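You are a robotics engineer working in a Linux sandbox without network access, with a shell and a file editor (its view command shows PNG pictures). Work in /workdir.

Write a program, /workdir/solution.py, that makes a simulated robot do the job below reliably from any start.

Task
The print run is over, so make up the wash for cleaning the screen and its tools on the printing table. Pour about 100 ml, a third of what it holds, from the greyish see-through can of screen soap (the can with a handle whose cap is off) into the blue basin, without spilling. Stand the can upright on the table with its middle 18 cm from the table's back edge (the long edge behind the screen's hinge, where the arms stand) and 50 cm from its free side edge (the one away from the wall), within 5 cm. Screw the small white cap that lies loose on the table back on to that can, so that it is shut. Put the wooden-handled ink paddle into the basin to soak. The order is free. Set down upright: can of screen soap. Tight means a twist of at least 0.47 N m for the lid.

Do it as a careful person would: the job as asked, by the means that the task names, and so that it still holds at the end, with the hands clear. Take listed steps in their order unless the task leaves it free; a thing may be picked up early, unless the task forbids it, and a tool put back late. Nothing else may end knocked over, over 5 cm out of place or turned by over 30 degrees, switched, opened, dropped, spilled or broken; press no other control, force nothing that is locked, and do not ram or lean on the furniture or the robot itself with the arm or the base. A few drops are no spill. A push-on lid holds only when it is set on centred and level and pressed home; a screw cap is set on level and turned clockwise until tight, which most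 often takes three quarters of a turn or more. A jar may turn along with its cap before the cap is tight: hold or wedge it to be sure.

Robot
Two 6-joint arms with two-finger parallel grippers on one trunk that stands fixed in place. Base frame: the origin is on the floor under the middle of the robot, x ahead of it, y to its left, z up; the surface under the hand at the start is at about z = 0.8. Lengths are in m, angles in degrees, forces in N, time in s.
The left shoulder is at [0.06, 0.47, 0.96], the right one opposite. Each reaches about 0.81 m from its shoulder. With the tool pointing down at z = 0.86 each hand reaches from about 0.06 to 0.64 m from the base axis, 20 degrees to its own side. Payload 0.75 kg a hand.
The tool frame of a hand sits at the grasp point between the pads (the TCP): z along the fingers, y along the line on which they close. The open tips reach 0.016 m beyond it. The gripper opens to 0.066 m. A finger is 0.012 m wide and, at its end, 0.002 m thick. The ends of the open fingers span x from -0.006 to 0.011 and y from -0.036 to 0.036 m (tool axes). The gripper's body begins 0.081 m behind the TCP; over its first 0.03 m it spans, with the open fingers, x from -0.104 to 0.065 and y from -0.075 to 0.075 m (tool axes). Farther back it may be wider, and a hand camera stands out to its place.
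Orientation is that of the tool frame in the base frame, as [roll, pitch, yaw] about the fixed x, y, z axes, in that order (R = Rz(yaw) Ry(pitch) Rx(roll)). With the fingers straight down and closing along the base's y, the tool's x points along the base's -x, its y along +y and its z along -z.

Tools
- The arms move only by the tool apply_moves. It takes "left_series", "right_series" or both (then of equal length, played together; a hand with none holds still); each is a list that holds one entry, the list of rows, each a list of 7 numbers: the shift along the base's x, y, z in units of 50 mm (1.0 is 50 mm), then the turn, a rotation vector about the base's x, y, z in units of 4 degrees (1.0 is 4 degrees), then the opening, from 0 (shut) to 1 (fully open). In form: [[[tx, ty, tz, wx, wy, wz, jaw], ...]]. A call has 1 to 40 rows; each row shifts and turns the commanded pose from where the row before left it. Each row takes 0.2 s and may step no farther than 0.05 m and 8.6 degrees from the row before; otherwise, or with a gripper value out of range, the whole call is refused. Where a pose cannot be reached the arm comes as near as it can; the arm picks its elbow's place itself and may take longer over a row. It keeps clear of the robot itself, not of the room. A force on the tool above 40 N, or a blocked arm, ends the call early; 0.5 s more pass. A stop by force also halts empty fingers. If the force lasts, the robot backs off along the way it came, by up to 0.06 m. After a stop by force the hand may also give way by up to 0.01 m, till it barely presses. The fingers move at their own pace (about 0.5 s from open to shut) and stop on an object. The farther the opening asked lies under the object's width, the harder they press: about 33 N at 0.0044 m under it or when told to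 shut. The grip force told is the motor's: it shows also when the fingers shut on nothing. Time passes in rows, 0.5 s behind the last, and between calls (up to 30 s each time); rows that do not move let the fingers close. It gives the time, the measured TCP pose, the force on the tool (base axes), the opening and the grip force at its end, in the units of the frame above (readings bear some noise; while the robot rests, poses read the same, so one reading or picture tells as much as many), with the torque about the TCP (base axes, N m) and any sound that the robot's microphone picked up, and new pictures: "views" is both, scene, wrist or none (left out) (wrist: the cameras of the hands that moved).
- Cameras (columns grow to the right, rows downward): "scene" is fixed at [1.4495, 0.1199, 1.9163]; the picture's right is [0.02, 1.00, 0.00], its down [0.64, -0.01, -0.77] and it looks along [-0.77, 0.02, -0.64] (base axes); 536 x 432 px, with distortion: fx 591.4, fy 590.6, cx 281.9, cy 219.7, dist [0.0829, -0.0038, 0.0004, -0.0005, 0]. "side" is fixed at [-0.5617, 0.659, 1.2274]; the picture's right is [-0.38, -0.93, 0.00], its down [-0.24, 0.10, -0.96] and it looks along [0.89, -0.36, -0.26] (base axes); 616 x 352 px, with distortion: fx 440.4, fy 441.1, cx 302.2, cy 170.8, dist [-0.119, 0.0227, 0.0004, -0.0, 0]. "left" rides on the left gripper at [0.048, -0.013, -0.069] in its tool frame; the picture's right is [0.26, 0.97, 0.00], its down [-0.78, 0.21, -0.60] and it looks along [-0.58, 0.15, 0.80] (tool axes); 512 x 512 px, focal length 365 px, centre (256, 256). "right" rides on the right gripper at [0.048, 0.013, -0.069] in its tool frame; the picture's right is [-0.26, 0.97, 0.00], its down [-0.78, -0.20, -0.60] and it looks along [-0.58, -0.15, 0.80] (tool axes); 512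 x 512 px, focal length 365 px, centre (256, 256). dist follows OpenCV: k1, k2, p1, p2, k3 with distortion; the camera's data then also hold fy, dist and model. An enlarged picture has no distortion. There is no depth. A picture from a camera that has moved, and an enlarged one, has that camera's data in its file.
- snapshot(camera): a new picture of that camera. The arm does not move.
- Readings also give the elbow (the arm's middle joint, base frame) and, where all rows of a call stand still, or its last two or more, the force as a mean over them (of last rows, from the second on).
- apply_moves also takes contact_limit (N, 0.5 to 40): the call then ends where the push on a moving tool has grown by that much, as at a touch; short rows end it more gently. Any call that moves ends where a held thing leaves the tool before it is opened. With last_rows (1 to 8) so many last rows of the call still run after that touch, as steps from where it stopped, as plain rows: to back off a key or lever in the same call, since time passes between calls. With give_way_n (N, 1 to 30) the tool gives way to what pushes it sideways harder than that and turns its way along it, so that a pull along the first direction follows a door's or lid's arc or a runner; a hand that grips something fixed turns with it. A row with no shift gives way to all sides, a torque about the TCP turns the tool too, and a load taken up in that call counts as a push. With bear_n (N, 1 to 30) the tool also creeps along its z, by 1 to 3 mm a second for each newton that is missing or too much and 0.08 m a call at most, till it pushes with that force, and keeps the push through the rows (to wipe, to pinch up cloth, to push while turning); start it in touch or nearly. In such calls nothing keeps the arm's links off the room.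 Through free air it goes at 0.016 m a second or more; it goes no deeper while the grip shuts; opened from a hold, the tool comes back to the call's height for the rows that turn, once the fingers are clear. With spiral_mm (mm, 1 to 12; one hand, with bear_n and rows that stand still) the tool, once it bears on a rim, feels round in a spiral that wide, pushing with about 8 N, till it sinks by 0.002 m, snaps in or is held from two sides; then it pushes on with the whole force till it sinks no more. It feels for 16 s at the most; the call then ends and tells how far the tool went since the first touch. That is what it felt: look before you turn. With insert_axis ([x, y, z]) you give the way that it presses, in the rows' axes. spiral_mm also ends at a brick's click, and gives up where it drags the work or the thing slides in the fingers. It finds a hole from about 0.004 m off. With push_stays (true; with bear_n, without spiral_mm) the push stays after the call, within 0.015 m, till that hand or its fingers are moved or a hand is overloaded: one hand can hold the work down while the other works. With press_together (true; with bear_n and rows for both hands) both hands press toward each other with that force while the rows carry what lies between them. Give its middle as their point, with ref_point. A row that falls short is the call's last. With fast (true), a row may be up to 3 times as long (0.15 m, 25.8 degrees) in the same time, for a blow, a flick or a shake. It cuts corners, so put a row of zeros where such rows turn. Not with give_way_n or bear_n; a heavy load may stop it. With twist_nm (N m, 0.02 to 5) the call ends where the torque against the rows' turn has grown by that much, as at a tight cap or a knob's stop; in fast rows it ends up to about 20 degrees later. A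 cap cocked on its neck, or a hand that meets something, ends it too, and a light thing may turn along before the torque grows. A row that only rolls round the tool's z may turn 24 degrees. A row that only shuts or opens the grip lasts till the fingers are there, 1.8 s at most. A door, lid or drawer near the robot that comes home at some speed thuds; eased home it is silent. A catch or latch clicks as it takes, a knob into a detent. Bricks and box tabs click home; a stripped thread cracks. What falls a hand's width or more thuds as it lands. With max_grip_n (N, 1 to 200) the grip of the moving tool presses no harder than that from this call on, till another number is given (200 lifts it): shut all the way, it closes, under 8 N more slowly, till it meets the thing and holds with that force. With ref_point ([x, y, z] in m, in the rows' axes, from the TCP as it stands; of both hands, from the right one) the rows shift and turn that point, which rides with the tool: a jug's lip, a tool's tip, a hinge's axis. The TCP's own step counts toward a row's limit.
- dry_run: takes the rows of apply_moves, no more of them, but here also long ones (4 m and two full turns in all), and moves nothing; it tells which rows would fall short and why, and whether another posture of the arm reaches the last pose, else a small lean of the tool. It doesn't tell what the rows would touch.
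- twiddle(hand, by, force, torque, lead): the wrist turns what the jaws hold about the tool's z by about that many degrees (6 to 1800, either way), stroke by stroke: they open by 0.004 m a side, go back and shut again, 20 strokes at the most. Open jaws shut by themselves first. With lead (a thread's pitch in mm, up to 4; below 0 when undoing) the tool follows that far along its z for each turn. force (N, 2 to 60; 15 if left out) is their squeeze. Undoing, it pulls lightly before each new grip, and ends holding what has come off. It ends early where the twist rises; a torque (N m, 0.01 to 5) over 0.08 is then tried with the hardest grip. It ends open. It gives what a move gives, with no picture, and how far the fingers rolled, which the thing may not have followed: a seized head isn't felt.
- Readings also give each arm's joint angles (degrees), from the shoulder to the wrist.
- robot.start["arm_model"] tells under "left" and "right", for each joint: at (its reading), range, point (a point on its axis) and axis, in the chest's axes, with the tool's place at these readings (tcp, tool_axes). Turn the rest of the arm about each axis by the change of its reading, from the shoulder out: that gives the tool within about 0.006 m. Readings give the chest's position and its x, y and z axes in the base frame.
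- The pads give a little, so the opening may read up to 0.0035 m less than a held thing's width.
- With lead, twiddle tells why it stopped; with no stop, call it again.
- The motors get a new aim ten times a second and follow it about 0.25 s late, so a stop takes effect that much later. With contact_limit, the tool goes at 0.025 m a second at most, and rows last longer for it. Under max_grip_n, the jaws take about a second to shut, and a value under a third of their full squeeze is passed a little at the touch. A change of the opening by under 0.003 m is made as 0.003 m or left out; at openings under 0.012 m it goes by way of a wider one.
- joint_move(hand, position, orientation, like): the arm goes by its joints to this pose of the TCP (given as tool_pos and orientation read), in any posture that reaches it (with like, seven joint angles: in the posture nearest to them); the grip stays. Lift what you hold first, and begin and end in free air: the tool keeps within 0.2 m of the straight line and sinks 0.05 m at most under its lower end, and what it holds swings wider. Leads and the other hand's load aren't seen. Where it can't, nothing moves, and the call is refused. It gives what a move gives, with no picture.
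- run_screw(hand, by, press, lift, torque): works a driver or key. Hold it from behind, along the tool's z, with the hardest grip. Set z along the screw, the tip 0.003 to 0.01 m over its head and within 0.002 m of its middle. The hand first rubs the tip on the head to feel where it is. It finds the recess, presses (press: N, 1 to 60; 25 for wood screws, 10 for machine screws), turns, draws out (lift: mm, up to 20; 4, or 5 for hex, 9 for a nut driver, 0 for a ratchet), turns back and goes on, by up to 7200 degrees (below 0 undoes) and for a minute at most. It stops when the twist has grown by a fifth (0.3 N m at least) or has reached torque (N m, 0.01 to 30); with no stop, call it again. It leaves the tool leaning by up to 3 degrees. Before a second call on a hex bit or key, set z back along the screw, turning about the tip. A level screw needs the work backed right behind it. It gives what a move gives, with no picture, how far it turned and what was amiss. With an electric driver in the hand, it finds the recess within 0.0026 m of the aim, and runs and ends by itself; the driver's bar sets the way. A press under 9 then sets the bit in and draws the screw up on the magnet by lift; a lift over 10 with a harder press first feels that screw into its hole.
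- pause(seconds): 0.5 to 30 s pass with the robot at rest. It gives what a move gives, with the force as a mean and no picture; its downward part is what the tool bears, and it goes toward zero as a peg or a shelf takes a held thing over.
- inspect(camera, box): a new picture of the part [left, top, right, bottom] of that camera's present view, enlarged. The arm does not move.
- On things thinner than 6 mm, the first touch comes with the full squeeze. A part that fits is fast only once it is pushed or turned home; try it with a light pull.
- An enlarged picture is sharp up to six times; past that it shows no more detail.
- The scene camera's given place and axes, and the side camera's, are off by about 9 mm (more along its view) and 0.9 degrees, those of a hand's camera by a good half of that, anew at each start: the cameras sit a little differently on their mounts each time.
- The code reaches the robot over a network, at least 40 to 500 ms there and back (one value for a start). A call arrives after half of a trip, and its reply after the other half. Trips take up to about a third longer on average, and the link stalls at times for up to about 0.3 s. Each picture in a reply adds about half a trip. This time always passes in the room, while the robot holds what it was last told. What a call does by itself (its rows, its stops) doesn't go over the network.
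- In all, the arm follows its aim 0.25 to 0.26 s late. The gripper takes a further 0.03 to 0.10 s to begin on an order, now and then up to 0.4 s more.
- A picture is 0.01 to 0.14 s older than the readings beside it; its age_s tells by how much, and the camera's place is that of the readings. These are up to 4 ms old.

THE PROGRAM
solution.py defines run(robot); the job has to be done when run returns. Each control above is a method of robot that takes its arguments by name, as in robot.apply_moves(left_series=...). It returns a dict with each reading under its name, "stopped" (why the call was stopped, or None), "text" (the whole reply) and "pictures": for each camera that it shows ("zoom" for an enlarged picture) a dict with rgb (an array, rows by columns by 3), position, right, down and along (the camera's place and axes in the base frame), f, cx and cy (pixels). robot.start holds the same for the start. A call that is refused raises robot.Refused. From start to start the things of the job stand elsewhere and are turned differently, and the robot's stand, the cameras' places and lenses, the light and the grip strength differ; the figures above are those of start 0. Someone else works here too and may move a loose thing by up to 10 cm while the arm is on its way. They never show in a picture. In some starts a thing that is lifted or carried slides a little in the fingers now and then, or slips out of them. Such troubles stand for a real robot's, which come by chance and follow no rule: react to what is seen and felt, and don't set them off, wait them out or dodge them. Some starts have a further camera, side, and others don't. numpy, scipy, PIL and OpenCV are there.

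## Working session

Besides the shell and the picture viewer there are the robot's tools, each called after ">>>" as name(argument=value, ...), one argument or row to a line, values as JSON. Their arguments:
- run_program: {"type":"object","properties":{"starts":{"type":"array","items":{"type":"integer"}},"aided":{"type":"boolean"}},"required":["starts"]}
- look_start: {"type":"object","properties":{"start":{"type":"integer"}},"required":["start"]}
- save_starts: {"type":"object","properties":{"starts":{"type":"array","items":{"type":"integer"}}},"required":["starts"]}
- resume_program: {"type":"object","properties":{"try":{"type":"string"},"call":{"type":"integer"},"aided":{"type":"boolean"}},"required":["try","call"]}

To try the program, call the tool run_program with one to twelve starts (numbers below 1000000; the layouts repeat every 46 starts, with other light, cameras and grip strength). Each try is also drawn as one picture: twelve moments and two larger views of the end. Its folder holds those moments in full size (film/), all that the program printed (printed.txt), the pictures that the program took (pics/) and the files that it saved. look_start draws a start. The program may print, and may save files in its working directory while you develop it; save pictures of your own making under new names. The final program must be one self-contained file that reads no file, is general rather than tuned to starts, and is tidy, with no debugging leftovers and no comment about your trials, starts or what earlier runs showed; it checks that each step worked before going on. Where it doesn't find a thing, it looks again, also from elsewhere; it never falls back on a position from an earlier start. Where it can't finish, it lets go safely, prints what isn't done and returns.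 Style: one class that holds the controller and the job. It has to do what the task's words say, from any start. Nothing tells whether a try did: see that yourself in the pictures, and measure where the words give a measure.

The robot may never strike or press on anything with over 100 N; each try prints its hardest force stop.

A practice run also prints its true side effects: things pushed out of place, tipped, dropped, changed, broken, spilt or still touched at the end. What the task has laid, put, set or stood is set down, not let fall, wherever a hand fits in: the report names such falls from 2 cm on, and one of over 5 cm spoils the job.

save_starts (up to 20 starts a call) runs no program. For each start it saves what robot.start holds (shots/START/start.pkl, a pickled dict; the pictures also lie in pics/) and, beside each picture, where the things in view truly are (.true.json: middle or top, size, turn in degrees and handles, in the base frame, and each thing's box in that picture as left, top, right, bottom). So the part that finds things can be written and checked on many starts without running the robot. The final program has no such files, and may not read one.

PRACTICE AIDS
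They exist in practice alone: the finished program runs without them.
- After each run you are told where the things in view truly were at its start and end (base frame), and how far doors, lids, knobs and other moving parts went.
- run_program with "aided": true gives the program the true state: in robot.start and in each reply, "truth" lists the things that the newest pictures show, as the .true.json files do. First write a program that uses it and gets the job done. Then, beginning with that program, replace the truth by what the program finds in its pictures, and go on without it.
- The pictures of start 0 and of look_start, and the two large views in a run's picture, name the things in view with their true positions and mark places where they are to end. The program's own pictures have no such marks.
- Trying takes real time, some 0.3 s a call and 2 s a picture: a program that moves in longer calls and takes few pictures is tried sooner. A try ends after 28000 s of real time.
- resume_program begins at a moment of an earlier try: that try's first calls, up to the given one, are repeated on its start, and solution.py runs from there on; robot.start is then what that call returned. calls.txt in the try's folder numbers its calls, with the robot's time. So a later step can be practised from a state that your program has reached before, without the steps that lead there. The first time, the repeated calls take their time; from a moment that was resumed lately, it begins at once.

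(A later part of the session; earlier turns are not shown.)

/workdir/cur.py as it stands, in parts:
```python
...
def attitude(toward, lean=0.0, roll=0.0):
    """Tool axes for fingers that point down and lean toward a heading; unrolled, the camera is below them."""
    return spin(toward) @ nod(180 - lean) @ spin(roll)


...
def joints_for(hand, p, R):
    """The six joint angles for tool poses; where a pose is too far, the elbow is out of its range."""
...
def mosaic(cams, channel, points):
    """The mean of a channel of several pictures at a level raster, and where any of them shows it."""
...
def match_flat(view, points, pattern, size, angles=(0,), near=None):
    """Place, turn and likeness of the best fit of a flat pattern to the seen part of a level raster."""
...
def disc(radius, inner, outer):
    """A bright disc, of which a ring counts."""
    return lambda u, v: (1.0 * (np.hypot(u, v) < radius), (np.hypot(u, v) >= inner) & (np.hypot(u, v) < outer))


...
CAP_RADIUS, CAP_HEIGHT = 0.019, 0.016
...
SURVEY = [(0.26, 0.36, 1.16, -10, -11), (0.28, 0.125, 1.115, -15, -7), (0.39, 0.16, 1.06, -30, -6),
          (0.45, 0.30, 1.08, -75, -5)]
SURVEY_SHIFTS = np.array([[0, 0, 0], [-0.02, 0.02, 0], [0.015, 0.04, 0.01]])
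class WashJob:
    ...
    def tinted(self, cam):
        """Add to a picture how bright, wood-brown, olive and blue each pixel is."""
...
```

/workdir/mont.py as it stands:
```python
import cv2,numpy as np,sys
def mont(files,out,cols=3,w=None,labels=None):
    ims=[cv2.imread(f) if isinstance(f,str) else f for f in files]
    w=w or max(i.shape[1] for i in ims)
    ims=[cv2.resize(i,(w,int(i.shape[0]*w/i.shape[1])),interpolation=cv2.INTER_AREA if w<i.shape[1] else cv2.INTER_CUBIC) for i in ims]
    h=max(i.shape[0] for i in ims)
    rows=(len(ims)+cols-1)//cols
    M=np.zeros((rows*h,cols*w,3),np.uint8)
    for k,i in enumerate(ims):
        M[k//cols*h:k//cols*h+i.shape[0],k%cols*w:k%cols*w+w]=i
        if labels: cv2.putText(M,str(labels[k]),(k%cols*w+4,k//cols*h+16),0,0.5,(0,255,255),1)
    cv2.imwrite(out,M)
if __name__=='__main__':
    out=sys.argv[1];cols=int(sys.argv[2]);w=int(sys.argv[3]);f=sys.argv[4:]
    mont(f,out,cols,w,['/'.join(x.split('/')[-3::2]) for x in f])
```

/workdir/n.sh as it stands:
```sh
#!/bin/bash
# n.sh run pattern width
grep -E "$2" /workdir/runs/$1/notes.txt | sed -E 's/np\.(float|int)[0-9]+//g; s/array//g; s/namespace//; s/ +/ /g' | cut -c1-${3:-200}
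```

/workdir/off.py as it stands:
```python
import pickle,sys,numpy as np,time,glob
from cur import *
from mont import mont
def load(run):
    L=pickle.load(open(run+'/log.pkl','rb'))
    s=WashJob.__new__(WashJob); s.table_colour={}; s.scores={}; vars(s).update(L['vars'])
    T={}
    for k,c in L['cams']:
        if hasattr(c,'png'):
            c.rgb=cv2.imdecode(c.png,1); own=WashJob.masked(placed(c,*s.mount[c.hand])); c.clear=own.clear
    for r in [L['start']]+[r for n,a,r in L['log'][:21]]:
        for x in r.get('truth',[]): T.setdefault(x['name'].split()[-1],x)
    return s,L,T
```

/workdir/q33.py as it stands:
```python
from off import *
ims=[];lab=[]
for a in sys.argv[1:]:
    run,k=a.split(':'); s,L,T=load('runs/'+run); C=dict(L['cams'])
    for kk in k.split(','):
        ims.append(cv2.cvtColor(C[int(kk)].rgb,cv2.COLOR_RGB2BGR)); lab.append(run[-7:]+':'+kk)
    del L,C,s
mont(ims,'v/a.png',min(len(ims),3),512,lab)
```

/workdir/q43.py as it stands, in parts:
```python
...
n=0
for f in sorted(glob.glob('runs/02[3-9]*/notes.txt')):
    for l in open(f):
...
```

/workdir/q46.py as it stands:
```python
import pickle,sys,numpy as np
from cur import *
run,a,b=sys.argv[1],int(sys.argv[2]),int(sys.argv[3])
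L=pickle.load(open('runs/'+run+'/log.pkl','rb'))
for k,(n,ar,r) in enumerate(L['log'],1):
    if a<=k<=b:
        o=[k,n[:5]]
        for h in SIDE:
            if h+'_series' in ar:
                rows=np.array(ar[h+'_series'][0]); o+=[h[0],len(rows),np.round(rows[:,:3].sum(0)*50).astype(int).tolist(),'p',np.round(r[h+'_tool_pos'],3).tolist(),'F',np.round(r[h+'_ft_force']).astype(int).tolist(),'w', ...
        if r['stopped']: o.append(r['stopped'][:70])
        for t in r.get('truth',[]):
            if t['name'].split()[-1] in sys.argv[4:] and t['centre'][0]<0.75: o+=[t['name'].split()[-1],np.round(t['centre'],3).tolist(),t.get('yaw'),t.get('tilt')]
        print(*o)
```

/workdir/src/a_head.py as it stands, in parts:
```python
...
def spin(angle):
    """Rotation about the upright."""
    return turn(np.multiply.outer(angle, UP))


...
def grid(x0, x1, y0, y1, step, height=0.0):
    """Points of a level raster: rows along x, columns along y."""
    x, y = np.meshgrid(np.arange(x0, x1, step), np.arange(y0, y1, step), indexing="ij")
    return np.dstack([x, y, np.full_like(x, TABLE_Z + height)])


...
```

```bash
cd /workdir && for r in $(ls runs | grep -E '^02[45]_'); do echo $r $(./n.sh $r '\] basin|ERR|sight paddle' 110 | sed -E 's/ERR basin (\[[^]]*\]).*/E\1/; s/^\[([0-9]+) [0-9]+\]/\1/; s/ 0.8 +\]/]/; s/\(place=\(//; s/sight //' | head -11| tr '\n' ';'); done; python3 q33.py 025_start6:185,187,189 025_start27:168,170,179
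```

```text
024_start135 21 E[-3 -5];
024_start15 22 E[ 0 -2];61 basin [0.416 0.382] 0.657;107 E[ 0 -2];131 paddle [0.3308, 0.0454,]), yaw=(90)) 0.8454;133 paddle [0.3308, 0.0442,]), yaw=(90)) 0.8411;154 E[-4 -2];277 E[-4 -2];299 E[-4 -2];
024_start24 21 E[-3 -1];113 basin [0.407 0.271] 0.7848;156 E[-3 -1];201 E[-3 2];204 paddle [ 0.3302, -0.0284,]), yaw=(70)) 0.7457;206 paddle [ 0.3302, -0.0284,]), yaw=(70)) 0.6862;226 E[-5 -1];303 E[-2 2];324 E[-2 -1];419 E[-2 -1];442 E[-2 -1];
024_start3 22 E[-1 -3];81 E[-1 -3];159 basin [0.479 0.351] 0.6524;203 E[-1 -3];229 paddle [0.383 , 0.0432,]), yaw=(90)) 0.8502;231 paddle [0.383, 0.042,]), yaw=(90)) 0.8337;253 E[-1 -3];338 E[-4 0];398 E[-5 -2];479 E[-5 -2];500 E[-5 -2];
024_start43 21 E[-4 -5];89 basin [0.464 0.216] 0.8071;129 E[-4 -5];150 paddle [ 0.3644, -0.1548,]), yaw=(96)) 0.7266;152 paddle [ 0.3644, -0.1536,]), yaw=(96)) 0.6965;168 paddle [ 0.3856, -0.0498,]), yaw=(106.0)) 0.7426;170 paddle [ 0.3856, -0.0498,]), yaw=(106.0)) 0.6413;189 E[-2 3];232 E[-5 -3];347 E[-5 -3];370 E[-5 -3];
024_start9 22 E[-1 -2];84 basin [0.428 0.28] 0.7668;118 basin [0.428 0.28] 0.7431;160 E[-1 -2];185 paddle [ 0.398 , -0.0302,]), yaw=(98)) 0.7643;187 paddle [0.416 , 0.0178,]), yaw=(97)) 0.6669;209 E[-1 -2];211 paddle [0.4172, 0.0178,]), yaw=(97)) 0.7297;213 paddle [0.4172, 0.0178,]), yaw=(97)) 0.7029;235 paddle [0.3904, 0.013 ,]), yaw=(105.0)) 0.7496;237 paddle [0.3904, 0.013 ,]), yaw=(105.0)) 0.6794;
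025_start12 21 E[11 1];63 basin [0.439 0.323] 0.713;109 E[11 1];135 paddle [ 0.3322, -0.0478,]), yaw=(89)) 0.7086;137 paddle [ 0.3322, -0.0526,]), yaw=(89)) 0.6821;145 basin [0.436 0.323] 0.7089;158 E[12 -4];280 E[6 2];309 E[6 2];361 E[6 2];390 E[6 2];
025_start135 21 E[-3 -5];62 E[-3 -5];105 basin [0.465 0.216] 0.8235;147 E[-3 -5];173 paddle [ 0.363, -0.153,]), yaw=(96)) 0.7225;175 paddle [ 0.363, -0.153,]), yaw=(96)) 0.6409;191 paddle [ 0.3836, -0.051 ,]), yaw=(105.0)) 0.7458;193 paddle [ 0.3836, -0.051 ,]), yaw=(105.0)) 0.6018;207 basin [0.465 0.216] 0.7519;219 E[-10 -11];368 E[-10 -11];
025_start17 21 E[ 0 -1];117 basin [0.415 0.305] 0.8235;161 E[ 0 -1];186 paddle [0.346 , 0.0038,]), yaw=(84)) 0.7126;188 paddle [0.346 , 0.0026,]), yaw=(84)) 0.6765;201 basin [0.415 0.305] 0.7874;212 E[ 0 -1];376 E[ 0 -1];399 E[ 0 -1];
025_start21 21 E[ 3 -4];87 basin [0.424 0.421] 0.6468;117 basin [0.421 0.421] 0.6793;163 E[ 3 -4];188 paddle [ 0.3478, -0.0158,]), yaw=(95)) 0.7005;190 paddle [ 0.3478, -0.0158,]), yaw=(96)) 0.6467;201 basin [0.421 0.421] 0.6593;212 E[ 3 -4];309 E[ 3 -4];358 E[ 3 -4];387 E[ 3 -4];
025_start27 21 E[3 0];105 basin [0.399 0.358] 0.7231;151 E[3 0];153 paddle [ 0.3258, -0.0842,]), yaw=(270)) 0.8605;155 paddle [ 0.3258, -0.083 ,]), yaw=(270)) 0.8442;168 basin [0.399 0.358] 0.6927;179 E[-11 -1];274 E[1 2];303 E[ 4 -1];340 E[ 4 -1];390 E[1 2];
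025_start29 22 E[2 1];65 basin [0.432 0.357] 0.7065;92 basin [0.432 0.357] 0.7104;137 E[2 1];159 paddle [ 0.297 , -0.0618,]), yaw=(91)) 0.7557;161 paddle [ 0.297 , -0.0618,]), yaw=(91)) 0.6924;194 E[-1 1];216 paddle [ 0.336, -0.033,]), yaw=(92)) 0.7417;218 paddle [ 0.336 , -0.0318,]), yaw=(92)) 0.6927;229 basin [0.432 0.354] 0.6204;243 E[-5 9];
025_start36 21 E[-3 0];82 basin [0.437 0.331] 0.6971;126 E[-3 0];164 E[-6 0];167 paddle [ 0.3452, -0.0368,]), yaw=(98)) 0.7449;169 paddle [ 0.3452, -0.0368,]), yaw=(98)) 0.6778;200 E[-3 0];203 paddle [ 0.299 , -0.0806,]), yaw=(100)) 0.735;205 paddle [ 0.299 , -0.0806,]), yaw=(100)) 0.6787;218 basin [0.434 0.325] 0.6894;230 E[-3 0];
025_start6 22 E[-4 -1];61 E[-4 -1];104 basin None 0.4869;106 basin [0.443 0.456] 0.7312;154 E[-4 -1];175 paddle [ 0.344 , -0.0396,]), yaw=(93)) 0.7155;177 paddle [ 0.344 , -0.0384,]), yaw=(92)) 0.6645;185 basin None 0.4875;187 basin [0.44 0.444] 0.6456;199 E[-10 4];238 E[-4 -2];
```

View /workdir/v/a.png

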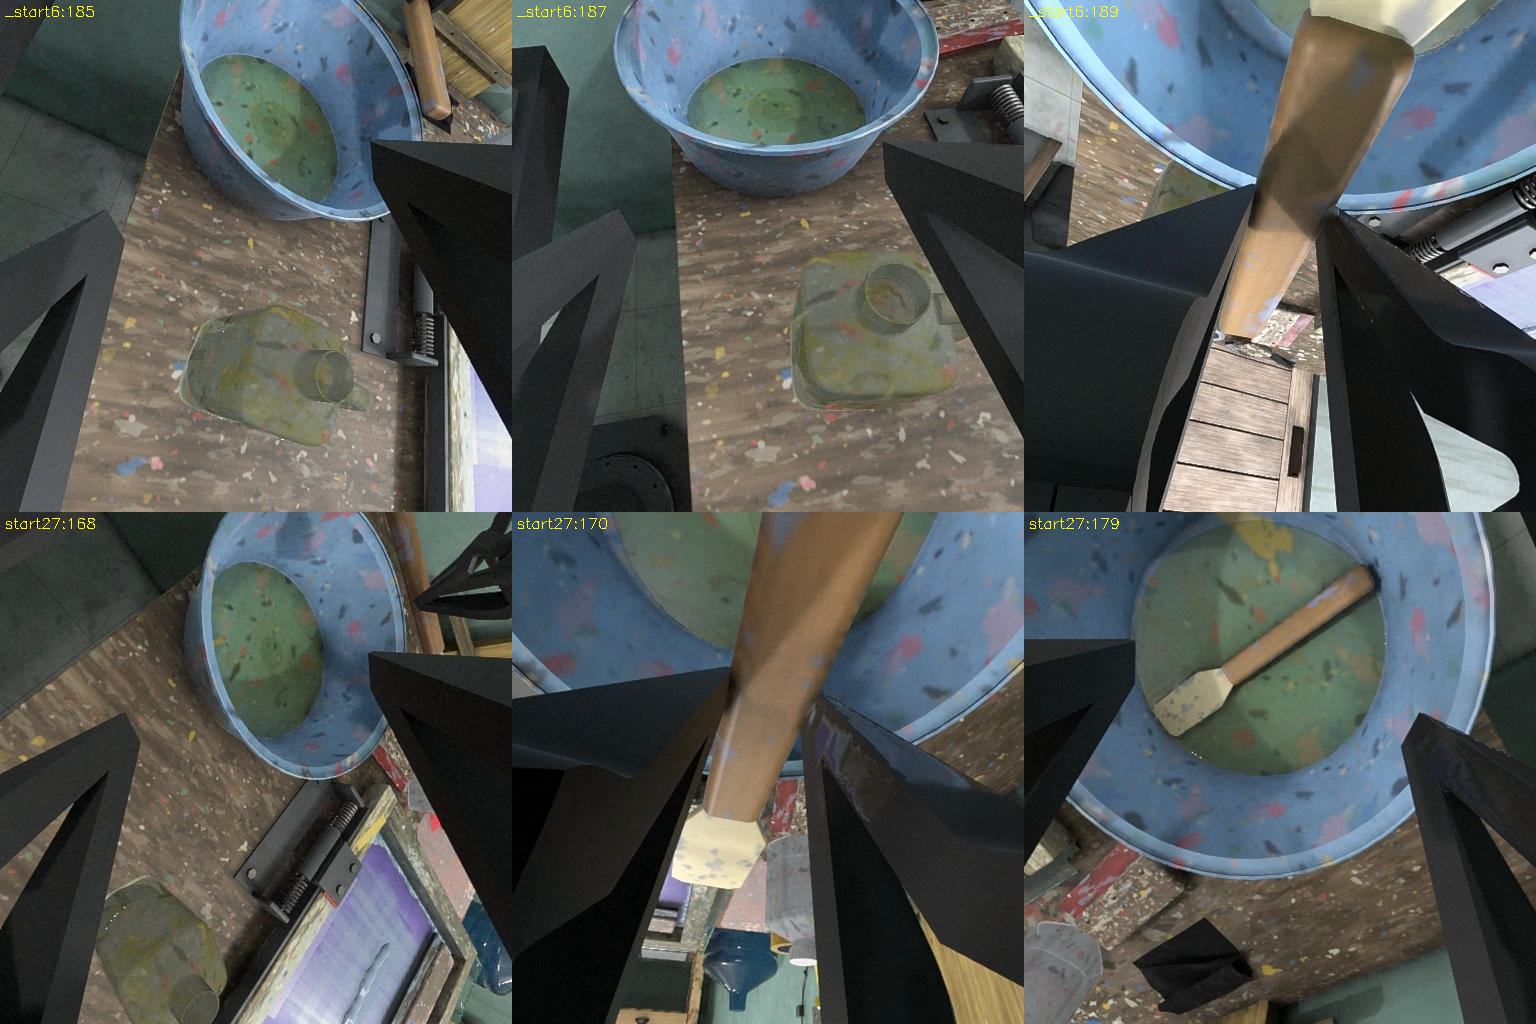

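```bash
cd /workdir && cat > q47.py <<'E'
from off import *
import re
for run in sys.argv[1:]:
    s,L,T=load('runs/'+run); C=dict(L['cams']); ks=sorted(C); out=[]
    notes=[l for l in open('runs/'+run+'/notes.txt') if '] sight ' in l]
    S={int(l[1:].split()[0]):l for l in notes}
    for k,l in S.items():
        nx=ks[ks.index(k)+1]; pv=ks[ks.index(k)-1]
        if pv in S and nx not in S and 'None' not in l:
            name=l.split()[3]; m=re.search(r'\[\s*([-\d.]+)\s*,\s*([-\d.]+)\s*,.*yaw=(?:np\.\w+\()?([-\d.]+)',l[8:])
            near=SimpleNamespace(place=np.array([float(m[1]),float(m[2]),.8]),yaw=float(m[3]))
            c=s.tinted(C[nx]); 
            if name=='paddle':
                x,y,_=near.place; P=grid(x-.15,x+.15,y-.15,y+.15,.0012,.012)
                pl,yaw,sc=match_flat(mosaic([c],'bright',P),P,paddle_pattern,.125,near.yaw+np.arange(-5,6),near.place)
            else:
                x,y,_=near.place; P=grid(x-.05,x+.05,y-.05,y+.05,.0004,CAP_HEIGHT)
                pl,yaw,sc=match_flat(mosaic([c],'bright',P),P,disc(CAP_RADIUS,0,.027),.028)
            d=(pl-near.place)@spin(near.yaw)
            out.append('%d %s %.2f d%s %s'%(nx,name[0],sc,np.round(d[:2]*1e3).astype(int).tolist(),'' if c.located else 'unloc'))
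    print(run,'; '.join(out))
E
python3 q47.py $(ls runs | grep -E '^02[45]_'); python3 q46.py 025_start17 22 48 soap | cut -c1-230
```

```text
024_start135 
024_start15 138 p 0.76 d[-4, 0] ; 164 c 0.34 d[-1, 0] ; 236 c 0.48 d[-1, 2] 
024_start24 209 p 0.59 d[-2, 1] ; 260 c 0.85 d[0, 0] ; 380 c 0.77 d[0, 0] 
024_start3 236 p 0.77 d[-4, 0] ; 280 c 0.89 d[0, 0] ; 436 c 0.65 d[-1, 0] 
024_start43 154 p 0.54 d[0, 0] ; 173 p 0.41 d[3, 0] ; 240 c 0.87 d[0, 0] ; 312 c 0.41 d[-2, 3] 
024_start9 192 p 0.00 d[-1, 10] ; 216 p 0.50 d[0, 0] ; 239 p 0.50 d[0, 1] ; 285 c 0.55 d[-1, 0] ; 363 c 0.82 d[0, 0] 
025_start12 139 p 0.48 d[4, 0] ; 191 c 0.51 d[1, 0] 
025_start135 177 p 0.51 d[1, 0] ; 198 p 0.42 d[-2, 2] unloc; 253 c 0.60 d[0, 0] ; 325 c 0.67 d[0, 0] 
025_start17 193 p 0.48 d[-5, 1] ; 243 c 0.43 d[0, 0] ; 340 c 0.68 d[0, 0] 
025_start21 192 p 0.50 d[0, 1] ; 222 c 0.86 d[0, 0] 
025_start27 160 p 0.76 d[-4, 0] ; 189 c 0.55 d[0, 0] 
025_start29 166 p 0.45 d[2, -44] unloc; 222 p 0.46 d[-1, 1] ; 252 c 0.33 d[33, 37] ; 383 c 0.77 d[0, 0] 
025_start36 171 p 0.66 d[-34, 45] ; 210 p 0.46 d[-43, 38] unloc; 263 c 0.55 d[0, 0] ; 453 c 0.81 d[0, 0] 
025_start6 179 p 0.44 d[-60, 49] ; 206 c 0.78 d[1, 0] ; 341 c 0.58 d[0, 0] 
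22 apply r 25 [-204, -373, 59] p [0.273, -0.453, 1.128] F [10, 2, 8] w 0.066 q [6, -27, 103, -1, 103, 8] soap [0.508, -0.089, 0.881] -88.0 0
23 apply l 21 [238, -523, -41] p [0.508, -0.071, 1.075] F [-19, 18, -2] w 0.066 q [42, 40, 53, 62, 36, 112] soap [0.508, -0.089, 0.881] -88.0 0
24 snaps soap [0.508, -0.089, 0.881] -88.0 0
25 apply l 8 [-2, -7, -90] p [0.507, -0.078, 0.992] F [4, -3, 5] w 0.066 q [42, 44, 63, 90, 32, 79] soap [0.508, -0.089, 0.881] -88.0 0
26 snaps soap [0.508, -0.089, 0.881] -88.0 0
27 apply l 4 [-3, 0, -42] p [0.504, -0.078, 0.95] F [2, -4, 5] w 0.066 q [42, 47, 66, 98, 32, 68] soap [0.508, -0.089, 0.881] -88.0 0
28 snaps soap [0.508, -0.089, 0.881] -88.0 0
29 apply l 4 [0, 0, 0] p [0.504, -0.078, 0.949] F [-8, 7, 4] w 0.0299 q [42, 47, 66, 98, 32, 69] soap [0.508, -0.089, 0.882] -88.0 0
30 snaps soap [0.508, -0.089, 0.882] -88.0 0
31 apply l 8 [0, 0, 91] p [0.505, -0.08, 0.964] F [19, -17, -19] w 0.0297 q [42, 47, 60, 77, 33, 93] soap [0.506, -0.089, 0.897] -88.0 3
32 apply l 7 [0, 0, 76] p [0.509, -0.085, 0.993] F [5, -4, 2] w 0.0297 q [42, 47, 54, 66, 35, 107] stopped in row 6 (left hand): the force on the tool passed its limit a soap [0.508, -0.094, 0.927] -88.0 4
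33 apply l 5 [0, 0, 47] p [0.511, -0.085, 1.009] F [-8, 7, -12] w 0.0297 q [43, 47, 49, 57, 38, 117] soap [0.508, -0.093, 0.943] -88.0 5
34 apply l 4 [0, 0, 30] p [0.512, -0.086, 1.044] F [-12, 11, -12] w 0.0297 q [43, 47, 42, 51, 42, 125] soap [0.509, -0.096, 0.978] -88.0 5
35 apply l 16 [-31, 136, 58] p [0.512, -0.083, 1.023] F [-22, 19, -8] w 0.0297 q [42, 47, 46, 54, 41, 121] stopped in row 3 (left hand): the force on the tool passed its limit a soap [0.509, -0.092, 0.957] -88.0 5
36 apply l 2 [0, 0, 26] p [0.512, -0.083, 1.052] F [-24, 22, -10] w 0.0297 q [42, 47, 40, 49, 44, 127] soap [0.509, -0.093, 0.985] -88.0 4
37 apply l 16 [-34, 134, 79] p [0.511, -0.079, 1.012] F [-18, 16, -7] w 0.0297 q [42, 47, 48, 55, 41, 119] stopped in row 4 (left hand): the force on the tool passed its limit a soap [0.508, -0.088, 0.945] -88.0 5
38 apply l 2 [0, 0, 26] p [0.511, -0.08, 1.039] F [-22, 19, -9] w 0.0297 q [42, 47, 42, 50, 44, 125] soap [0.508, -0.09, 0.973] -88.0 5
39 apply l 15 [-33, 131, 91] p [0.51, -0.077, 1.009] F [-23, 18, -7] w 0.0297 q [42, 47, 48, 53, 42, 120] stopped in row 4 (left hand): the force on the tool passed its limit a soap [0.506, -0.086, 0.942] -88.0 5
40 apply l 2 [0, 0, 26] p [0.511, -0.078, 1.033] F [-23, 20, -9] w 0.0297 q [42, 47, 43, 49, 45, 126] soap [0.507, -0.087, 0.967] -88.0 5
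41 apply l 9 [-6, -1, -44] p [0.508, -0.081, 0.991] F [-16, 14, -4] w 0.0295 q [42, 46, 54, 64, 36, 107] stopped in row 6 (left hand): the force on the tool passed its limit a soap [0.509, -0.093, 0.924] -87.0 3
42 apply l 1 [0, 0, 2] p [0.508, -0.081, 0.991] F [-14, 11, -5] w 0.0295 q [42, 46, 54, 64, 37, 107] soap [0.509, -0.093, 0.925] -88.0 3
43 apply l 6 [-5, 3, -2] p [0.509, -0.08, 0.978] F [-10, 8, -2] w 0.0293 q [42, 46, 59, 76, 33, 93] stopped in row 4 (left hand): the force on the tool passed its limit a soap [0.511, -0.094, 0.911] -86.0 3
44 apply l 1 [0, 0, 2] p [0.509, -0.08, 0.977] F [-10, 8, -3] w 0.0293 q [42, 46, 59, 76, 33, 93] soap [0.512, -0.093, 0.911] -86.0 3
45 apply l 6 [-5, 2, 10] p [0.507, -0.081, 0.976] F [-19, 14, -2] w 0.0293 q [42, 46, 60, 79, 33, 90] stopped in row 5 (left hand): the force on the tool passed its limit a soap [0.51, -0.094, 0.909] -86.0 4
46 apply l 1 [0, 0, 2] p [0.507, -0.081, 0.978] F [-19, 15, -4] w 0.0293 q [42, 46, 59, 78, 33, 91] soap [0.51, -0.095, 0.911] -86.0 4
47 snaps soap [0.51, -0.095, 0.912] -86.0 4
48 apply l 1 [-3, 3, 0] p [0.505, -0.08, 0.972] F [12, -12, -4] w 0.0293 q [42, 46, 60, 79, 33, 90] soap [0.508, -0.093, 0.905] -86.0 3
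```

```bash
cd /workdir && ./n.sh 025_start17 'MOVE|STEP|LOOKR|TAKE' 170 | head -14; cat q21.py; cat q21all.sh; python3 q46.py 025_start135 136 147 soap | cut -c1-230;  ./n.sh 025_start135 '!' 330 | head; ./n.sh 025_start36 '!.*reach' 330 | head -4
```

```text
[0 0] STEP survey
[21 34] STEP pour
[21 34] MOVE None
[29 54] TAKE True left p [ 0.5099 -0.0744 0.9513] lag [0.2 2.1 1.4] [1. 0.4 1.2] F [-8.4, 6.8, 4.0] T [0.04, -0.1, 0.41] w 0.0299 32.9 q [-42 47 66 -98 32 -69]
[52 83] MOVE ('right', (60), (3), ([ 0.472, -0.188, 0.8 ]), (0))
[64 104] TAKE True right p [ 0.5161 -0.0835 0.956 ] lag [ 2.2 -3.2 1. ] [-0.6 -0.1 -0.8] F [0.8, -1.7, 4.5] T [0.03, 0.31, 0.07] w 0.0301 32.5 q [ 36 28 79 22 39 143]
[75 120] MOVE ('right', (330), (5), ([ 0.472, -0.028, 0.8 ]), (45))
[86 141] TAKE True right p [ 0.4737 -0.1943 0.9524] lag [ 0.2 -3.1 0.7] [-0.9 0.8 -0.9] F [-5.8, -6.1, 3.4] T [-0.2, 0.0, -0.21] w 0.0293 33.0 q [ 57 32 94 -82 80 -53]
[97 156] MOVE None
[109 180] TAKE True left p [ 0.4766 -0.0277 0.9487] lag [1.2 0.5 8.6] [-0.5 -0.1 0.2] F [-3.4, 5.1, 0.1] T [-0.34, 0.14, -0.31] w 0.0308 32.2 q [ -41 37 85 -109 36 -54]
[161 261] STEP soak_paddle
[161 261] MOVE ('right', (15), (5), ([ 0.512, -0.128, 0.8 ]), (0))
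[172 283] TAKE True right p [ 0.4779 -0.022 0.9519] lag [-0.2 -3.8 -1.3] [-0.9 1. -0.9] F [-6.4, -12.7, 4.2] T [0.07, 0.32, 0.25] w 0.029 33.4 q [ 61 34 91 -107 46 -53]
[183 299] MOVE None
from off import *
from lib import truth
class Sim(WashJob):
    def __init__(s,st,rng=None):
        s.error={h:(np.zeros(3),np.eye(3)) for h in SIDE}; s.out=[]; s.failed=dict(left=[],right=[]); s.loaded_bend=LOADED_BEND; s.jaw=dict(left=1,right=1); s.stowed=set(); s.can_height=CAN_HEIGHT; s.scores={}; s.rng=rng
        T=truth(st); k=T['table']['top']; s.back_edge=k[0]-.125; s.side_edge=k[1]-.6; s.basin=at_height(np.array(T['basin']['centre']),0)
        t=T['soap']; s.can=SimpleNamespace(place=at_height(np.array(t['centre'])-0.0145*heading(t['yaw']),0),yaw=t['yaw'])
        s.paddle=SimpleNamespace(place=at_height(np.array(T['paddle']['centre']),0),yaw=T['paddle']['yaw']); s.cap=SimpleNamespace(place=s.table_place(np.array([.15,.36,0])),yaw=0)
        s.moves=0
        if rng:
            s.error={h:(rng.normal(0,.006,3),turn(rng.normal(0,2.7,3))) for h in SIDE}; s.back_edge+=rng.normal(0,.003); s.side_edge+=rng.normal(0,.003); s.basin=s.basin+np.r_[rng.normal(0,.003,2),0]
        if rng and rng.random()<.6:
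            for _ in range(200):
                th=getattr(s,rng.choice(['can','cap','paddle'])); old=th.place; th.place=old+rng.uniform(.05,.1)*heading(rng.uniform(0,360))
                if s.back_edge+.02<th.place[0]<s.back_edge+.26 and span(s.can.place,s.basin)>.21 and s.clear_of_cap(s.can.place[None])>.075 and s.clear_of_paddle(s.can.place[None])>.065 and s.clear_of_paddle(s.cap.place[None])>.04 and s.clear_of_paddle(s.basin[None])>.14: break
                th.place=old
    def pp(s):
        p,R=s.pour_way(s.can.place,s.plan_pour()); p,R=s.pour_way(s.can.place,s.plan_pour()); s.out.append('P(%d)'%joints_for('left',p+SAG*UP,R)[:,2].min())
    def note(s,*a):
        if a[0]=='paddle cost': s.out.append('c%.1f'%a[1])
    def save(s,*a): pass
    def rel(s,*a): pass
    def arrange(s,wanted):
        for i in range(10):
            m=s.plan_move(wanted)
            if m is None: return
            p,R=s.carry_way(s.can.place,m[1],m[2],m[3],m[4]); s.out.append('%s%d/%d(%d)'%(m[0][0],m[2],m[4],joints_for(m[0],p+SAG*UP,R)[:,2].min())); s.can.place=m[3]+np.r_[np.random.randn(2)*.003,0]; s.can.yaw+=m[4]+np.random.randn()*2; s.moves+=1
        raise Trouble('too many')
    def pinch(s,name,hand,R):
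        th=getattr(s,name); p,R=s.pinch_pose(s.pinch_spot(name),R); s.pinched=SimpleNamespace(place=R.T@(th.place-p),axes=R.T@spin(th.yaw)); s.out.append('%s-%s%d'%(name,hand[0],round(np.degrees(np.arccos(min(1,-R[2,2])))))); return True
    def follow(s,*a,**k): return True
    def holds(s,h): return True
    def lay(s,name,hand,place,yaw): setattr(s,name,SimpleNamespace(place=place,yaw=yaw*(name=='paddle')))
    def sink_paddle(s,yaw): s.out.append('yaw%d'%yaw); s.paddle.place=s.basin; return True
    def let_go(s,h): pass
    def can_stands(s,h): return True
    def hold_handle(s): s.out.append('st(%.2f,%.2f) %d'%(*s.can.place[:2],wrap(s.can.yaw))); return True
    def seat_cap(s): return True
    def screw_cap(s): return True
    def release_handle(s): pass
    def look_round(s): raise Trouble('look round')
if __name__=='__main__':
  tot=0; seed=int(sys.argv[1]) if len(sys.argv)>1 else 0
  for st in (map(int,sys.argv[2:]) if sys.argv[2:] else range(46)):
    s=Sim(st,np.random.default_rng(st+100*seed) if seed else None); t0=time.time()
    try:
        for f in(s.pp,s.soak_paddle,s.cap_can,s.stand_can): f(); s.out.append('|')
    except Trouble as e: s.out.append('FAIL '+str(e))
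    tot+=s.moves
    if not seed or len(sys.argv)==3 or 'FAIL' in s.out[-1] or s.moves>9: print(st,s.moves,' '.join(s.out),round(time.time()-t0))
  import resource; print(tot/46,resource.getrusage(0).ru_maxrss/1024)
cd /workdir; ./mk.sh e14.py; (python3 q21.py ${1:-0} $(seq 0 22) > v/o1.txt 2>&1 & python3 q21.py ${1:-0} $(seq 23 45) > v/o2.txt 2>&1; wait); cat v/o1.txt v/o2.txt | sed 's/paddle/pd/g; s/ yaw[0-9]*//; s/ cap-r0 |/ |/' | cut -c1-190
136 apply l 7 [0, -84, 1] p [0.462, 0.14, 1.092] F [-11, 7, -4] w 0.0274 q [27, 3, 106, 81, 35, 78] soap [0.48, 0.144, 1.024] -18.0 3
137 apply l 8 [-3, -115, 2] p [0.46, 0.027, 1.092] F [-11, 10, -3] w 0.0274 q [42, 13, 92, 72, 19, 94] soap [0.476, 0.033, 1.018] -15.0 2
138 apply l 8 [-3, -115, -20] p [0.457, -0.087, 1.066] F [-11, 14, -3] w 0.0274 q [53, 30, 70, 28, 12, 142] soap [0.475, -0.072, 0.983] -12.0 4
139 apply l 7 [-1, -30, -86] p [0.455, -0.12, 0.99] F [1, 0, 0] w 0.0274 q [56, 40, 68, 50, 2, 120] soap [0.474, -0.11, 0.911] -12.0 2
140 apply l 1 [0, 0, 10] p [0.455, -0.12, 0.988] F [-4, 1, -1] w 0.0274 q [56, 40, 69, 47, 3, 124] soap [0.473, -0.108, 0.908] -11.0 3
141 apply l 8 [2, 0, -11] p [0.46, -0.122, 0.99] F [0, 1, 1] w 0.0274 q [55, 41, 68, 105, 4, 65] soap [0.484, -0.119, 0.922] -12.0 5
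142 snaps soap [0.484, -0.119, 0.921] -12.0 5
143 apply l 1 [4, 1, 0] p [0.462, -0.118, 0.988] F [-2, 0, 1] w 0.0274 q [55, 41, 69, 114, 4, 57] soap [0.485, -0.115, 0.917] -12.0 4
144 apply l 8 [0, 0, -43] p [0.463, -0.119, 0.948] F [0, 1, 5] w 0.0274 q [55, 44, 72, 171, 9, 0] soap [0.502, -0.113, 0.887] -7.0 7
145 apply l 4 [0, 0, 0] p [0.463, -0.119, 0.948] F [0, 0, 2] w 0.0659 q [55, 44, 72, 171, 9, -1] soap [0.508, -0.119, 0.881] -9.0 0
146 apply l 10 [0, 0, 124] p [0.463, -0.119, 0.994] F [6, -15, -10] w 0.0659 q [56, 40, 68, 144, 1, 27] soap [0.508, -0.119, 0.881] -9.0 0
147 snaps soap [0.508, -0.119, 0.881] -9.0 0
[37 61] ! apply_moves stopped in row 3 (right hand): the held thing left the tool; the commanded pose is now the measured one ['stopped in row 3 (right hand): the held thing left the tool; the commanded pose is now the measured one']
[139 246] ! apply_moves None ["left hand out of reach, approached as far as the arm can: row 7 (row 7: the arm can't take that pose from this posture; short by 0.005 m and 0.0 degrees)"]
[146 258] ! apply_moves None ["left hand out of reach, approached as far as the arm can: row 6 (row 6: the arm can't take that pose from this posture; short by 0.011 m and 0.0 degrees)"]
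[357 648] ! apply_moves stopped in row 39 (right hand): the torque grew by the amount asked; the commanded pose is now the measured one ['stopped in row 39 (right hand): the torque grew by the amount asked; the commanded pose is now the measured one']
[191 348] ! apply_moves None ['right hand out of reach, approached as far as the arm can: row 1 (row 1: joint 5 at its end (1 is at the shoulder); short by 0.012 m and 1.0 degrees)']
[192 349] ! apply_moves None ['right hand out of reach, approached as far as the arm can: row 1 (row 1: joint 5 at its end (1 is at the shoulder); short by 0.007 m and 0.0 degrees)']
[406 728] ! apply_moves None ['right hand out of reach, approached as far as the arm can: row 1 (row 1: joint 5 at its end (1 is at the shoulder); short by 0.02 m and 1.0 degrees)']
[407 729] ! apply_moves None ['right hand out of reach, approached as far as the arm can: row 1 (row 1: joint 5 at its end (1 is at the shoulder); short by 0.007 m and 0.0 degrees)']
```

```bash
cd /workdir && ./n.sh 025_start135 'TAKE|MOVE' 200 | head -8; python3 q46.py 025_start36 187 194 | cut -c1-200; python3 q46.py 025_start36 403 409 | cut -c1-200; python3 - <<'E'
from cur import *
for a in list(SURVEY_SHIFTS)+[[0.01,0.02,-0.02],[0.0,0.02,-0.02],[0.02,0.04,-0.015]]:
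    print(a,[np.round(joints_for('left',np.array(pl)+a,attitude(t,l))).astype(int).tolist() for *pl,t,l in SURVEY])
print(joints_for('left',np.array([.27,.45,1.12]),attitude(0)))
import pickle
L=pickle.load(open('runs/025_start36/log.pkl','rb')); print([j['range'] for j in L['start']['arm_model']['right']['joints']] if 'joints' in L['start']['arm_model']['right'] else L['start']['arm_model']['right'])
E
```

```text
[21 36] MOVE ('right', (15), (5), ([ 0.476, -0.112, 0.8 ]), (-45))
[35 57] TAKE True right p [ 0.5654 -0.195 0.9535] lag [-3.5 -0.8 -6.9] [-0.3 1.6 0.5] F [-8.1, -4.2, 1.9] T [0.03, 0.06, -0.07] w 0.0288 32.0 q [ 35 24 110 -141 34 -26]
[62 106] MOVE ('right', (15), (5), ([ 0.476, -0.112, 0.8 ]), (-45))
[74 125] TAKE True right p [ 0.566 -0.2103 0.9528] lag [ -3. -1.3 -10.3] [-0.6 1.4 -0.1] F [1.0, 1.0, 0.8] T [-0.02, 0.29, 0.08] w 0.0288 32.0 q [ 33 22 112 -144 33 -24]
[84 143] MOVE None
[97 169] TAKE True left p [ 0.4744 -0.1188 0.951 ] lag [-1.8 0. -6.2] [1.4 0.3 1. ] F [-0.8, -4.1, 1.6] T [0.44, 0.23, 0.21] w 0.0292 31.8 q [ -55 44 72 -157 9 -14]
[147 258] MOVE ('right', (0), (5), ([ 0.556, -0.232, 0.8 ]), (0))
[161 286] TAKE True right p [ 0.494 -0.1194 0.9524] lag [ 0.3 -2.6 -8.4] [-1.5 0.3 -0.4] F [-2.6, -4.6, -0.2] T [-0.04, -0.02, 0.13] w 0.0288 32.4 q [ 55 29 100 -99 54 -51]
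187 snaps
188 apply l 11 [-197, 107, 31] p [0.272, 0.449, 1.122] F [10, -2, 8] w 0.066 q [3, -25, 103, 3, 104, 5]
189 apply r 5 [6, 49, 51] p [0.274, -0.4, 1.184] F [-8, -4, -11] w 0.066 q [17, -13, 81, 1, 125, 9]
190 snaps
191 apply r 9 [20, 235, -45] p [0.284, -0.38, 1.186] F [-9, -4, -13] w 0.066 q [21, -10, 77, 2, 125, 12]
192 apply r 5 [0, 0, 40] p [0.284, -0.38, 1.186] F [-10, -5, -13] w 0.066 q [21, -9, 77, 2, 126, 12]
193 apply r 9 [11, 214, -61] p [0.296, -0.167, 1.124] F [-8, -11, -6] w 0.066 q [50, 11, 63, 4, 112, 36]
194 snaps
403 apply l 11 [-195, 108, 31] p [0.272, 0.451, 1.128] F [10, -1, 9] w 0.0656 q [4, -25, 102, 2, 105, 5]
404 apply r 5 [9, 53, 54] p [0.275, -0.402, 1.185] F [-9, -4, -13] w 0.0656 q [16, -13, 80, 2, 125, 6]
405 snaps
406 apply r 9 [20, 235, -45] p [0.285, -0.385, 1.187] F [-9, -5, -12] w 0.0656 q [19, -10, 77, 2, 126, 9]
407 apply r 5 [0, 0, 40] p [0.285, -0.384, 1.187] F [-7, -3, -7] w 0.0656 q [19, -10, 77, 2, 126, 9]
408 apply r 9 [10, 219, -62] p [0.294, -0.166, 1.125] F [-9, -14, -10] w 0.0656 q [50, 11, 63, 4, 112, 37]
409 snaps
[0. 0. 0.] [[-26, -15, 88, -3, 118, -17], [-55, 16, 59, -5, 111, -42], [-43, 24, 56, -1, 105, -13], [-25, 16, 65, 4, 102, 50]]
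[-0.02  0.02  0.  ] [[-24, -20, 92, -3, 119, -15], [-56, 9, 68, -5, 108, -42], [-42, 17, 67, -1, 102, -13], [-24, 10, 73, 4, 100, 52]]
[0.015 0.04  0.01 ] [[-17, -15, 85, -2, 121, -8], [-50, 11, 64, -4, 111, -37], [-38, 21, 60, -1, 106, -8], [-20, 16, 63, 4, 104, 56]]
[0.01, 0.02, -0.02] [[-21, -16, 92, -2, 115, -12], [-53, 12, 68, -4, 106, -39], [-40, 22, 63, -1, 100, -10], [-22, 16, 69, 4, 98, 53]]
[0.0, 0.02, -0.02] [[-22, -18, 94, -3, 115, -13], [-54, 11, 70, -5, 105, -40], [-41, 20, 66, -1, 99, -11], [-23, 14, 72, 4, 97, 52]]
[0.02, 0.04, -0.015] [[-17, -15, 91, -1, 116, -7], [-50, 10, 69, -4, 106, -36], [-37, 21, 64, -1, 101, -7], [-20, 16, 67, 4, 99, 56]]
[ -5.4403 -26.8329 104.2691   0.     102.5638  -5.4403]
{'at': [60.64, 21.85, 0.0, 48.33, 0.03, 110.59, 60.58], 'range': [[-175.0, 175.0], [-104.0, 70.0], [0.0, 0.0], [2.0, 178.0], [-175.0, 175.0], [-105.0, 126.0], [-175.0, 175.0]], 'point': [[0.06, -0.47, -0.0481], [0.06, -0.47, 0.0], [0.06, -0.47, 0.0], [0.1418, -0.3245, 0.2563], [0.2341, -0.1605, 0.3241], [0.2802, -0.0786, 0.358], [0.2795, -0.0797, 0.2533]], 'axis': [[0.0, 0.0, 1.0], [-0.8716, 0.4903, 0.0], [0.0, 0.0, 0.0], [-0.8716, 0.4903, 0.0], [0.4612, 0.8199, 0.3392], [-0.8717, 0.4901, 0.0005], [-0.007, -0.0114, -0.9999]], 'slides': [False, False, False, False, False, False, False], 'tcp': [0.2789, -0.0808, 0.1583], 'tool_axes': [[-1.0, -0.0005, 0.0062], [-0.0006, 0.9999, -0.0114], [-0.0062, -0.0114, -0.9999]]}
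```

```bash
cd /workdir && python3 q46.py 025_start27 312 322 soap | cut -c1-250; python3 q46.py 025_start27 428 438 soap | cut -c1-250; python3 q46.py 025_start135 35 43 soap | cut -c1-250;  python3 q46.py 024_start3 135 144 soap | cut -c1-250; python3 q46.py 025_start36 386 394 soap | cut -c1-250
```

```text
312 snaps soap [0.347, -0.098, 0.881] 84.0 0
313 apply r 2 [1, 1, -2] p [0.339, -0.109, 0.967] F [-10, -12, -4] w 0.0659 q [54, 8, 100, -5, 51, 29] soap [0.347, -0.098, 0.881] 84.0 0
314 apply r 4 [0, 0, 0] p [0.34, -0.108, 0.967] F [-2, -5, 2] w 0.032 q [54, 8, 100, -5, 51, 29] soap [0.347, -0.098, 0.882] 84.0 0
315 apply r 5 [0, 0, 50] p [0.342, -0.105, 1.0] F [-1, -1, -1] w 0.0 q [54, 8, 93, -4, 59, 28] stopped in row 5 (right hand): the held thing left the tool; the comma soap [0.346, -0.099, 0.881] 82.0 0
316 snaps soap [0.346, -0.099, 0.881] 82.0 0
317 apply r 1 [-1, 0, 0] p [0.341, -0.106, 1.0] F [-3, -5, -4] w 0.0 q [54, 8, 93, -4, 60, 28] soap [0.346, -0.099, 0.881] 82.0 0
318 apply r 8 [0, 0, -42] p [0.345, -0.101, 0.982] F [5, 6, 22] w 0.0 q [54, 8, 98, -5, 52, 28] soap [0.348, -0.097, 0.882] 82.0 2
319 apply r 4 [0, 0, 0] p [0.346, -0.102, 0.985] F [0, 0, 24] w 0.0203 q [54, 8, 98, -5, 52, 28] soap [0.349, -0.095, 0.883] 82.0 3
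320 apply r 4 [0, 0, 33] p [0.339, -0.107, 0.991] F [-6, -8, -6] w 0.0207 q [54, 8, 95, -4, 58, 28] soap [0.345, -0.101, 0.888] 79.0 2
321 apply r 11 [-76, -340, 131] p [0.273, -0.442, 1.13] F [10, 1, 8] w 0.0659 q [3, -25, 101, 6, 105, 5] soap [0.363, -0.229, 0.881] 74.0 0
322 apply l 5 [-4, -90, 41] p [0.257, 0.362, 1.167] F [-9, 5, -12] w 0.0659 q [26, -14, 85, 4, 121, 17] soap [0.363, -0.229, 0.881] 74.0 0
428 apply r 2 [1, 0, 1] p [0.36, -0.186, 0.962] F [-10, -4, 1] w 0.0655 q [18, 11, 118, 73, 67, 56] soap [0.35, -0.168, 0.881] 88.0 0
429 apply r 2 [1, 1, 2] p [0.36, -0.186, 0.962] F [-11, -4, 1] w 0.0655 q [18, 11, 118, 72, 67, 56] soap [0.35, -0.168, 0.881] 88.0 0
430 apply r 2 [1, 1, 2] p [0.362, -0.186, 0.963] F [-6, -2, 0] w 0.0655 q [18, 11, 118, 73, 67, 56] soap [0.35, -0.168, 0.881] 88.0 0
431 apply r 4 [0, 0, 0] p [0.362, -0.186, 0.963] F [-5, -2, -1] w 0.03 q [18, 11, 118, 73, 67, 56] soap [0.35, -0.168, 0.882] 87.0 0
432 apply r 5 [0, 0, 50] p [0.365, -0.185, 1.001] F [-1, 0, 0] w 0.0 q [18, 7, 114, 69, 69, 65] stopped in row 5 (right hand): the held thing left the tool; the comma soap [0.349, -0.169, 0.881] 85.0 0
433 snaps soap [0.349, -0.169, 0.881] 85.0 0
434 apply r 1 [-1, 0, 0] p [0.365, -0.185, 1.001] F [7, 1, 1] w 0.0 q [18, 7, 114, 69, 69, 65] soap [0.349, -0.169, 0.881] 85.0 0
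435 apply r 7 [0, 0, -39] p [0.365, -0.181, 0.981] F [0, -1, 16] w 0.0 q [18, 10, 116, 73, 68, 57] soap [0.35, -0.171, 0.882] 84.0 0
436 apply r 4 [0, 0, 0] p [0.369, -0.179, 0.985] F [-3, 3, 17] w 0.0651 q [18, 10, 116, 75, 68, 59] soap [0.334, -0.173, 0.888] 84.0 10
437 apply r 7 [0, 0, 77] p [0.367, -0.184, 1.027] F [0, 1, -9] w 0.0655 q [18, 6, 111, 68, 72, 71] soap [0.343, -0.17, 0.881] 86.0 0
438 apply r 14 [-81, -267, 90] p [0.286, -0.452, 1.128] F [3, 1, -7] w 0.0655 q [1, -23, 100, 4, 105, 6] soap [0.343, -0.17, 0.881] 86.0 0
35 apply r 4 [0, 0, 0] p [0.568, -0.199, 0.953] F [-8, -4, 2] w 0.0288 q [35, 24, 110, -141, 34, -26] soap [0.577, -0.184, 0.882] 41.0 1
36 apply r 5 [0, 0, 50] p [0.569, -0.199, 0.974] F [0, 1, -14] w 0.0288 q [35, 20, 108, -132, 28, -37] soap [0.577, -0.186, 0.903] 41.0 2
37 apply r 3 [0, 0, 29] p [0.572, -0.197, 1.013] F [4, 2, 2] w 0.0 q [35, 17, 106, -124, 25, -46] stopped in row 3 (right hand): the held thing left the tool; the comma soap [0.578, -0.194, 0.881] 40.0 0
38 snaps soap [0.578, -0.194, 0.881] 40.0 0
39 apply r 1 [0, 0, 0] p [0.572, -0.197, 1.013] F [3, 2, 1] w 0.0 q [35, 17, 106, -124, 25, -46] soap [0.578, -0.194, 0.881] 40.0 0
40 apply r 9 [0, 0, -55] p [0.572, -0.197, 0.971] F [2, 2, 8] w 0.0 q [35, 22, 108, -137, 31, -31] soap [0.578, -0.194, 0.882] 40.0 0
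41 apply r 4 [0, 0, 0] p [0.571, -0.193, 0.975] F [1, 2, 10] w 0.0652 q [35, 22, 108, -138, 32, -32] soap [0.582, -0.209, 0.888] 41.0 10
42 apply r 8 [0, 0, 105] p [0.572, -0.196, 1.043] F [-1, 2, -9] w 0.0655 q [35, 14, 102, -107, 22, -64] soap [0.578, -0.199, 0.881] 40.0 0
43 apply r 27 [-299, -257, 57] p [0.277, -0.454, 1.126] F [7, 1, 3] w 0.0655 q [3, -24, 101, 2, 106, 5] soap [0.578, -0.199, 0.881] 40.0 0
135 apply l 2 [0, 0, 1] p [0.521, 0.016, 0.948] F [-4, 3, 3] w 0.0656 q [33, 39, 82, 101, 42, 63] soap [0.538, 0.016, 0.881] -21.0 0
136 apply l 4 [0, 0, 0] p [0.521, 0.016, 0.948] F [-4, 4, 2] w 0.0292 q [33, 39, 82, 101, 42, 63] soap [0.538, 0.016, 0.882] -21.0 0
137 snaps soap [0.538, 0.016, 0.882] -21.0 0
138 apply l 10 [0, 0, 120] p [0.521, 0.014, 1.015] F [-4, 3, 0] w 0.0 q [33, 34, 76, 86, 42, 82] stopped in row 7 (left hand): the held thing left the tool; the comman soap [0.532, 0.018, 0.881] -21.0 0
139 snaps soap [0.532, 0.018, 0.881] -21.0 0
140 apply l 1 [1, 2, 0] p [0.521, 0.015, 1.015] F [-6, 1, -1] w 0.0 q [33, 34, 76, 86, 42, 82] soap [0.532, 0.018, 0.881] -21.0 0
141 apply l 10 [0, 0, -62] p [0.522, 0.016, 0.969] F [1, -2, 7] w 0.0 q [33, 37, 81, 100, 42, 64] soap [0.532, 0.018, 0.881] -21.0 0
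142 apply l 4 [0, 0, 0] p [0.525, 0.018, 0.974] F [4, -1, 1] w 0.066 q [32, 37, 81, 101, 42, 64] soap [0.517, 0.014, 0.889] -20.0 10
143 apply l 8 [0, 0, 103] p [0.526, 0.016, 1.036] F [1, -1, -8] w 0.066 q [32, 32, 74, 83, 42, 86] soap [0.534, 0.016, 0.881] -30.0 0
144 snaps soap [0.534, 0.016, 0.881] -30.0 0
386 apply r 4 [0, 0, 0] p [0.387, 0.102, 0.948] F [-11, -11, 4] w 0.0296 q [50, 40, 80, 104, 40, 59] soap [0.397, 0.113, 0.882] 51.0 0
387 apply r 5 [0, 0, 50] p [0.387, 0.102, 0.961] F [2, -1, -12] w 0.0292 q [49, 39, 78, 96, 39, 69] soap [0.396, 0.113, 0.894] 53.0 0
388 apply r 4 [0, 0, 37] p [0.388, 0.105, 1.006] F [-1, -1, 0] w 0.0 q [50, 36, 75, 89, 38, 78] stopped in row 4 (right hand): the held thing left the tool; the comma soap [0.396, 0.119, 0.881] 54.0 0
389 snaps soap [0.396, 0.119, 0.881] 54.0 0
390 apply r 1 [0, 0, 0] p [0.388, 0.105, 1.006] F [0, -1, -1] w 0.0 q [50, 36, 75, 89, 38, 78] soap [0.396, 0.119, 0.881] 54.0 0
391 apply r 9 [0, 0, -50] p [0.389, 0.104, 0.967] F [2, 2, 5] w 0.0 q [49, 39, 78, 98, 39, 67] soap [0.396, 0.119, 0.881] 54.0 0
392 apply r 4 [0, 0, 0] p [0.392, 0.103, 0.972] F [-2, -4, 2] w 0.0652 q [49, 38, 78, 98, 39, 67] soap [0.38, 0.118, 0.89] 53.0 10
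393 apply r 8 [0, 0, 102] p [0.391, 0.105, 1.036] F [0, 0, -8] w 0.0656 q [49, 34, 71, 80, 39, 90] soap [0.392, 0.119, 0.881] 52.0 0
394 apply r 19 [-121, -558, 59] p [0.27, -0.451, 1.13] F [10, 2, 7] w 0.0656 q [5, -26, 102, 0, 105, 5] soap [0.392, 0.119, 0.881] 52.0 0
```

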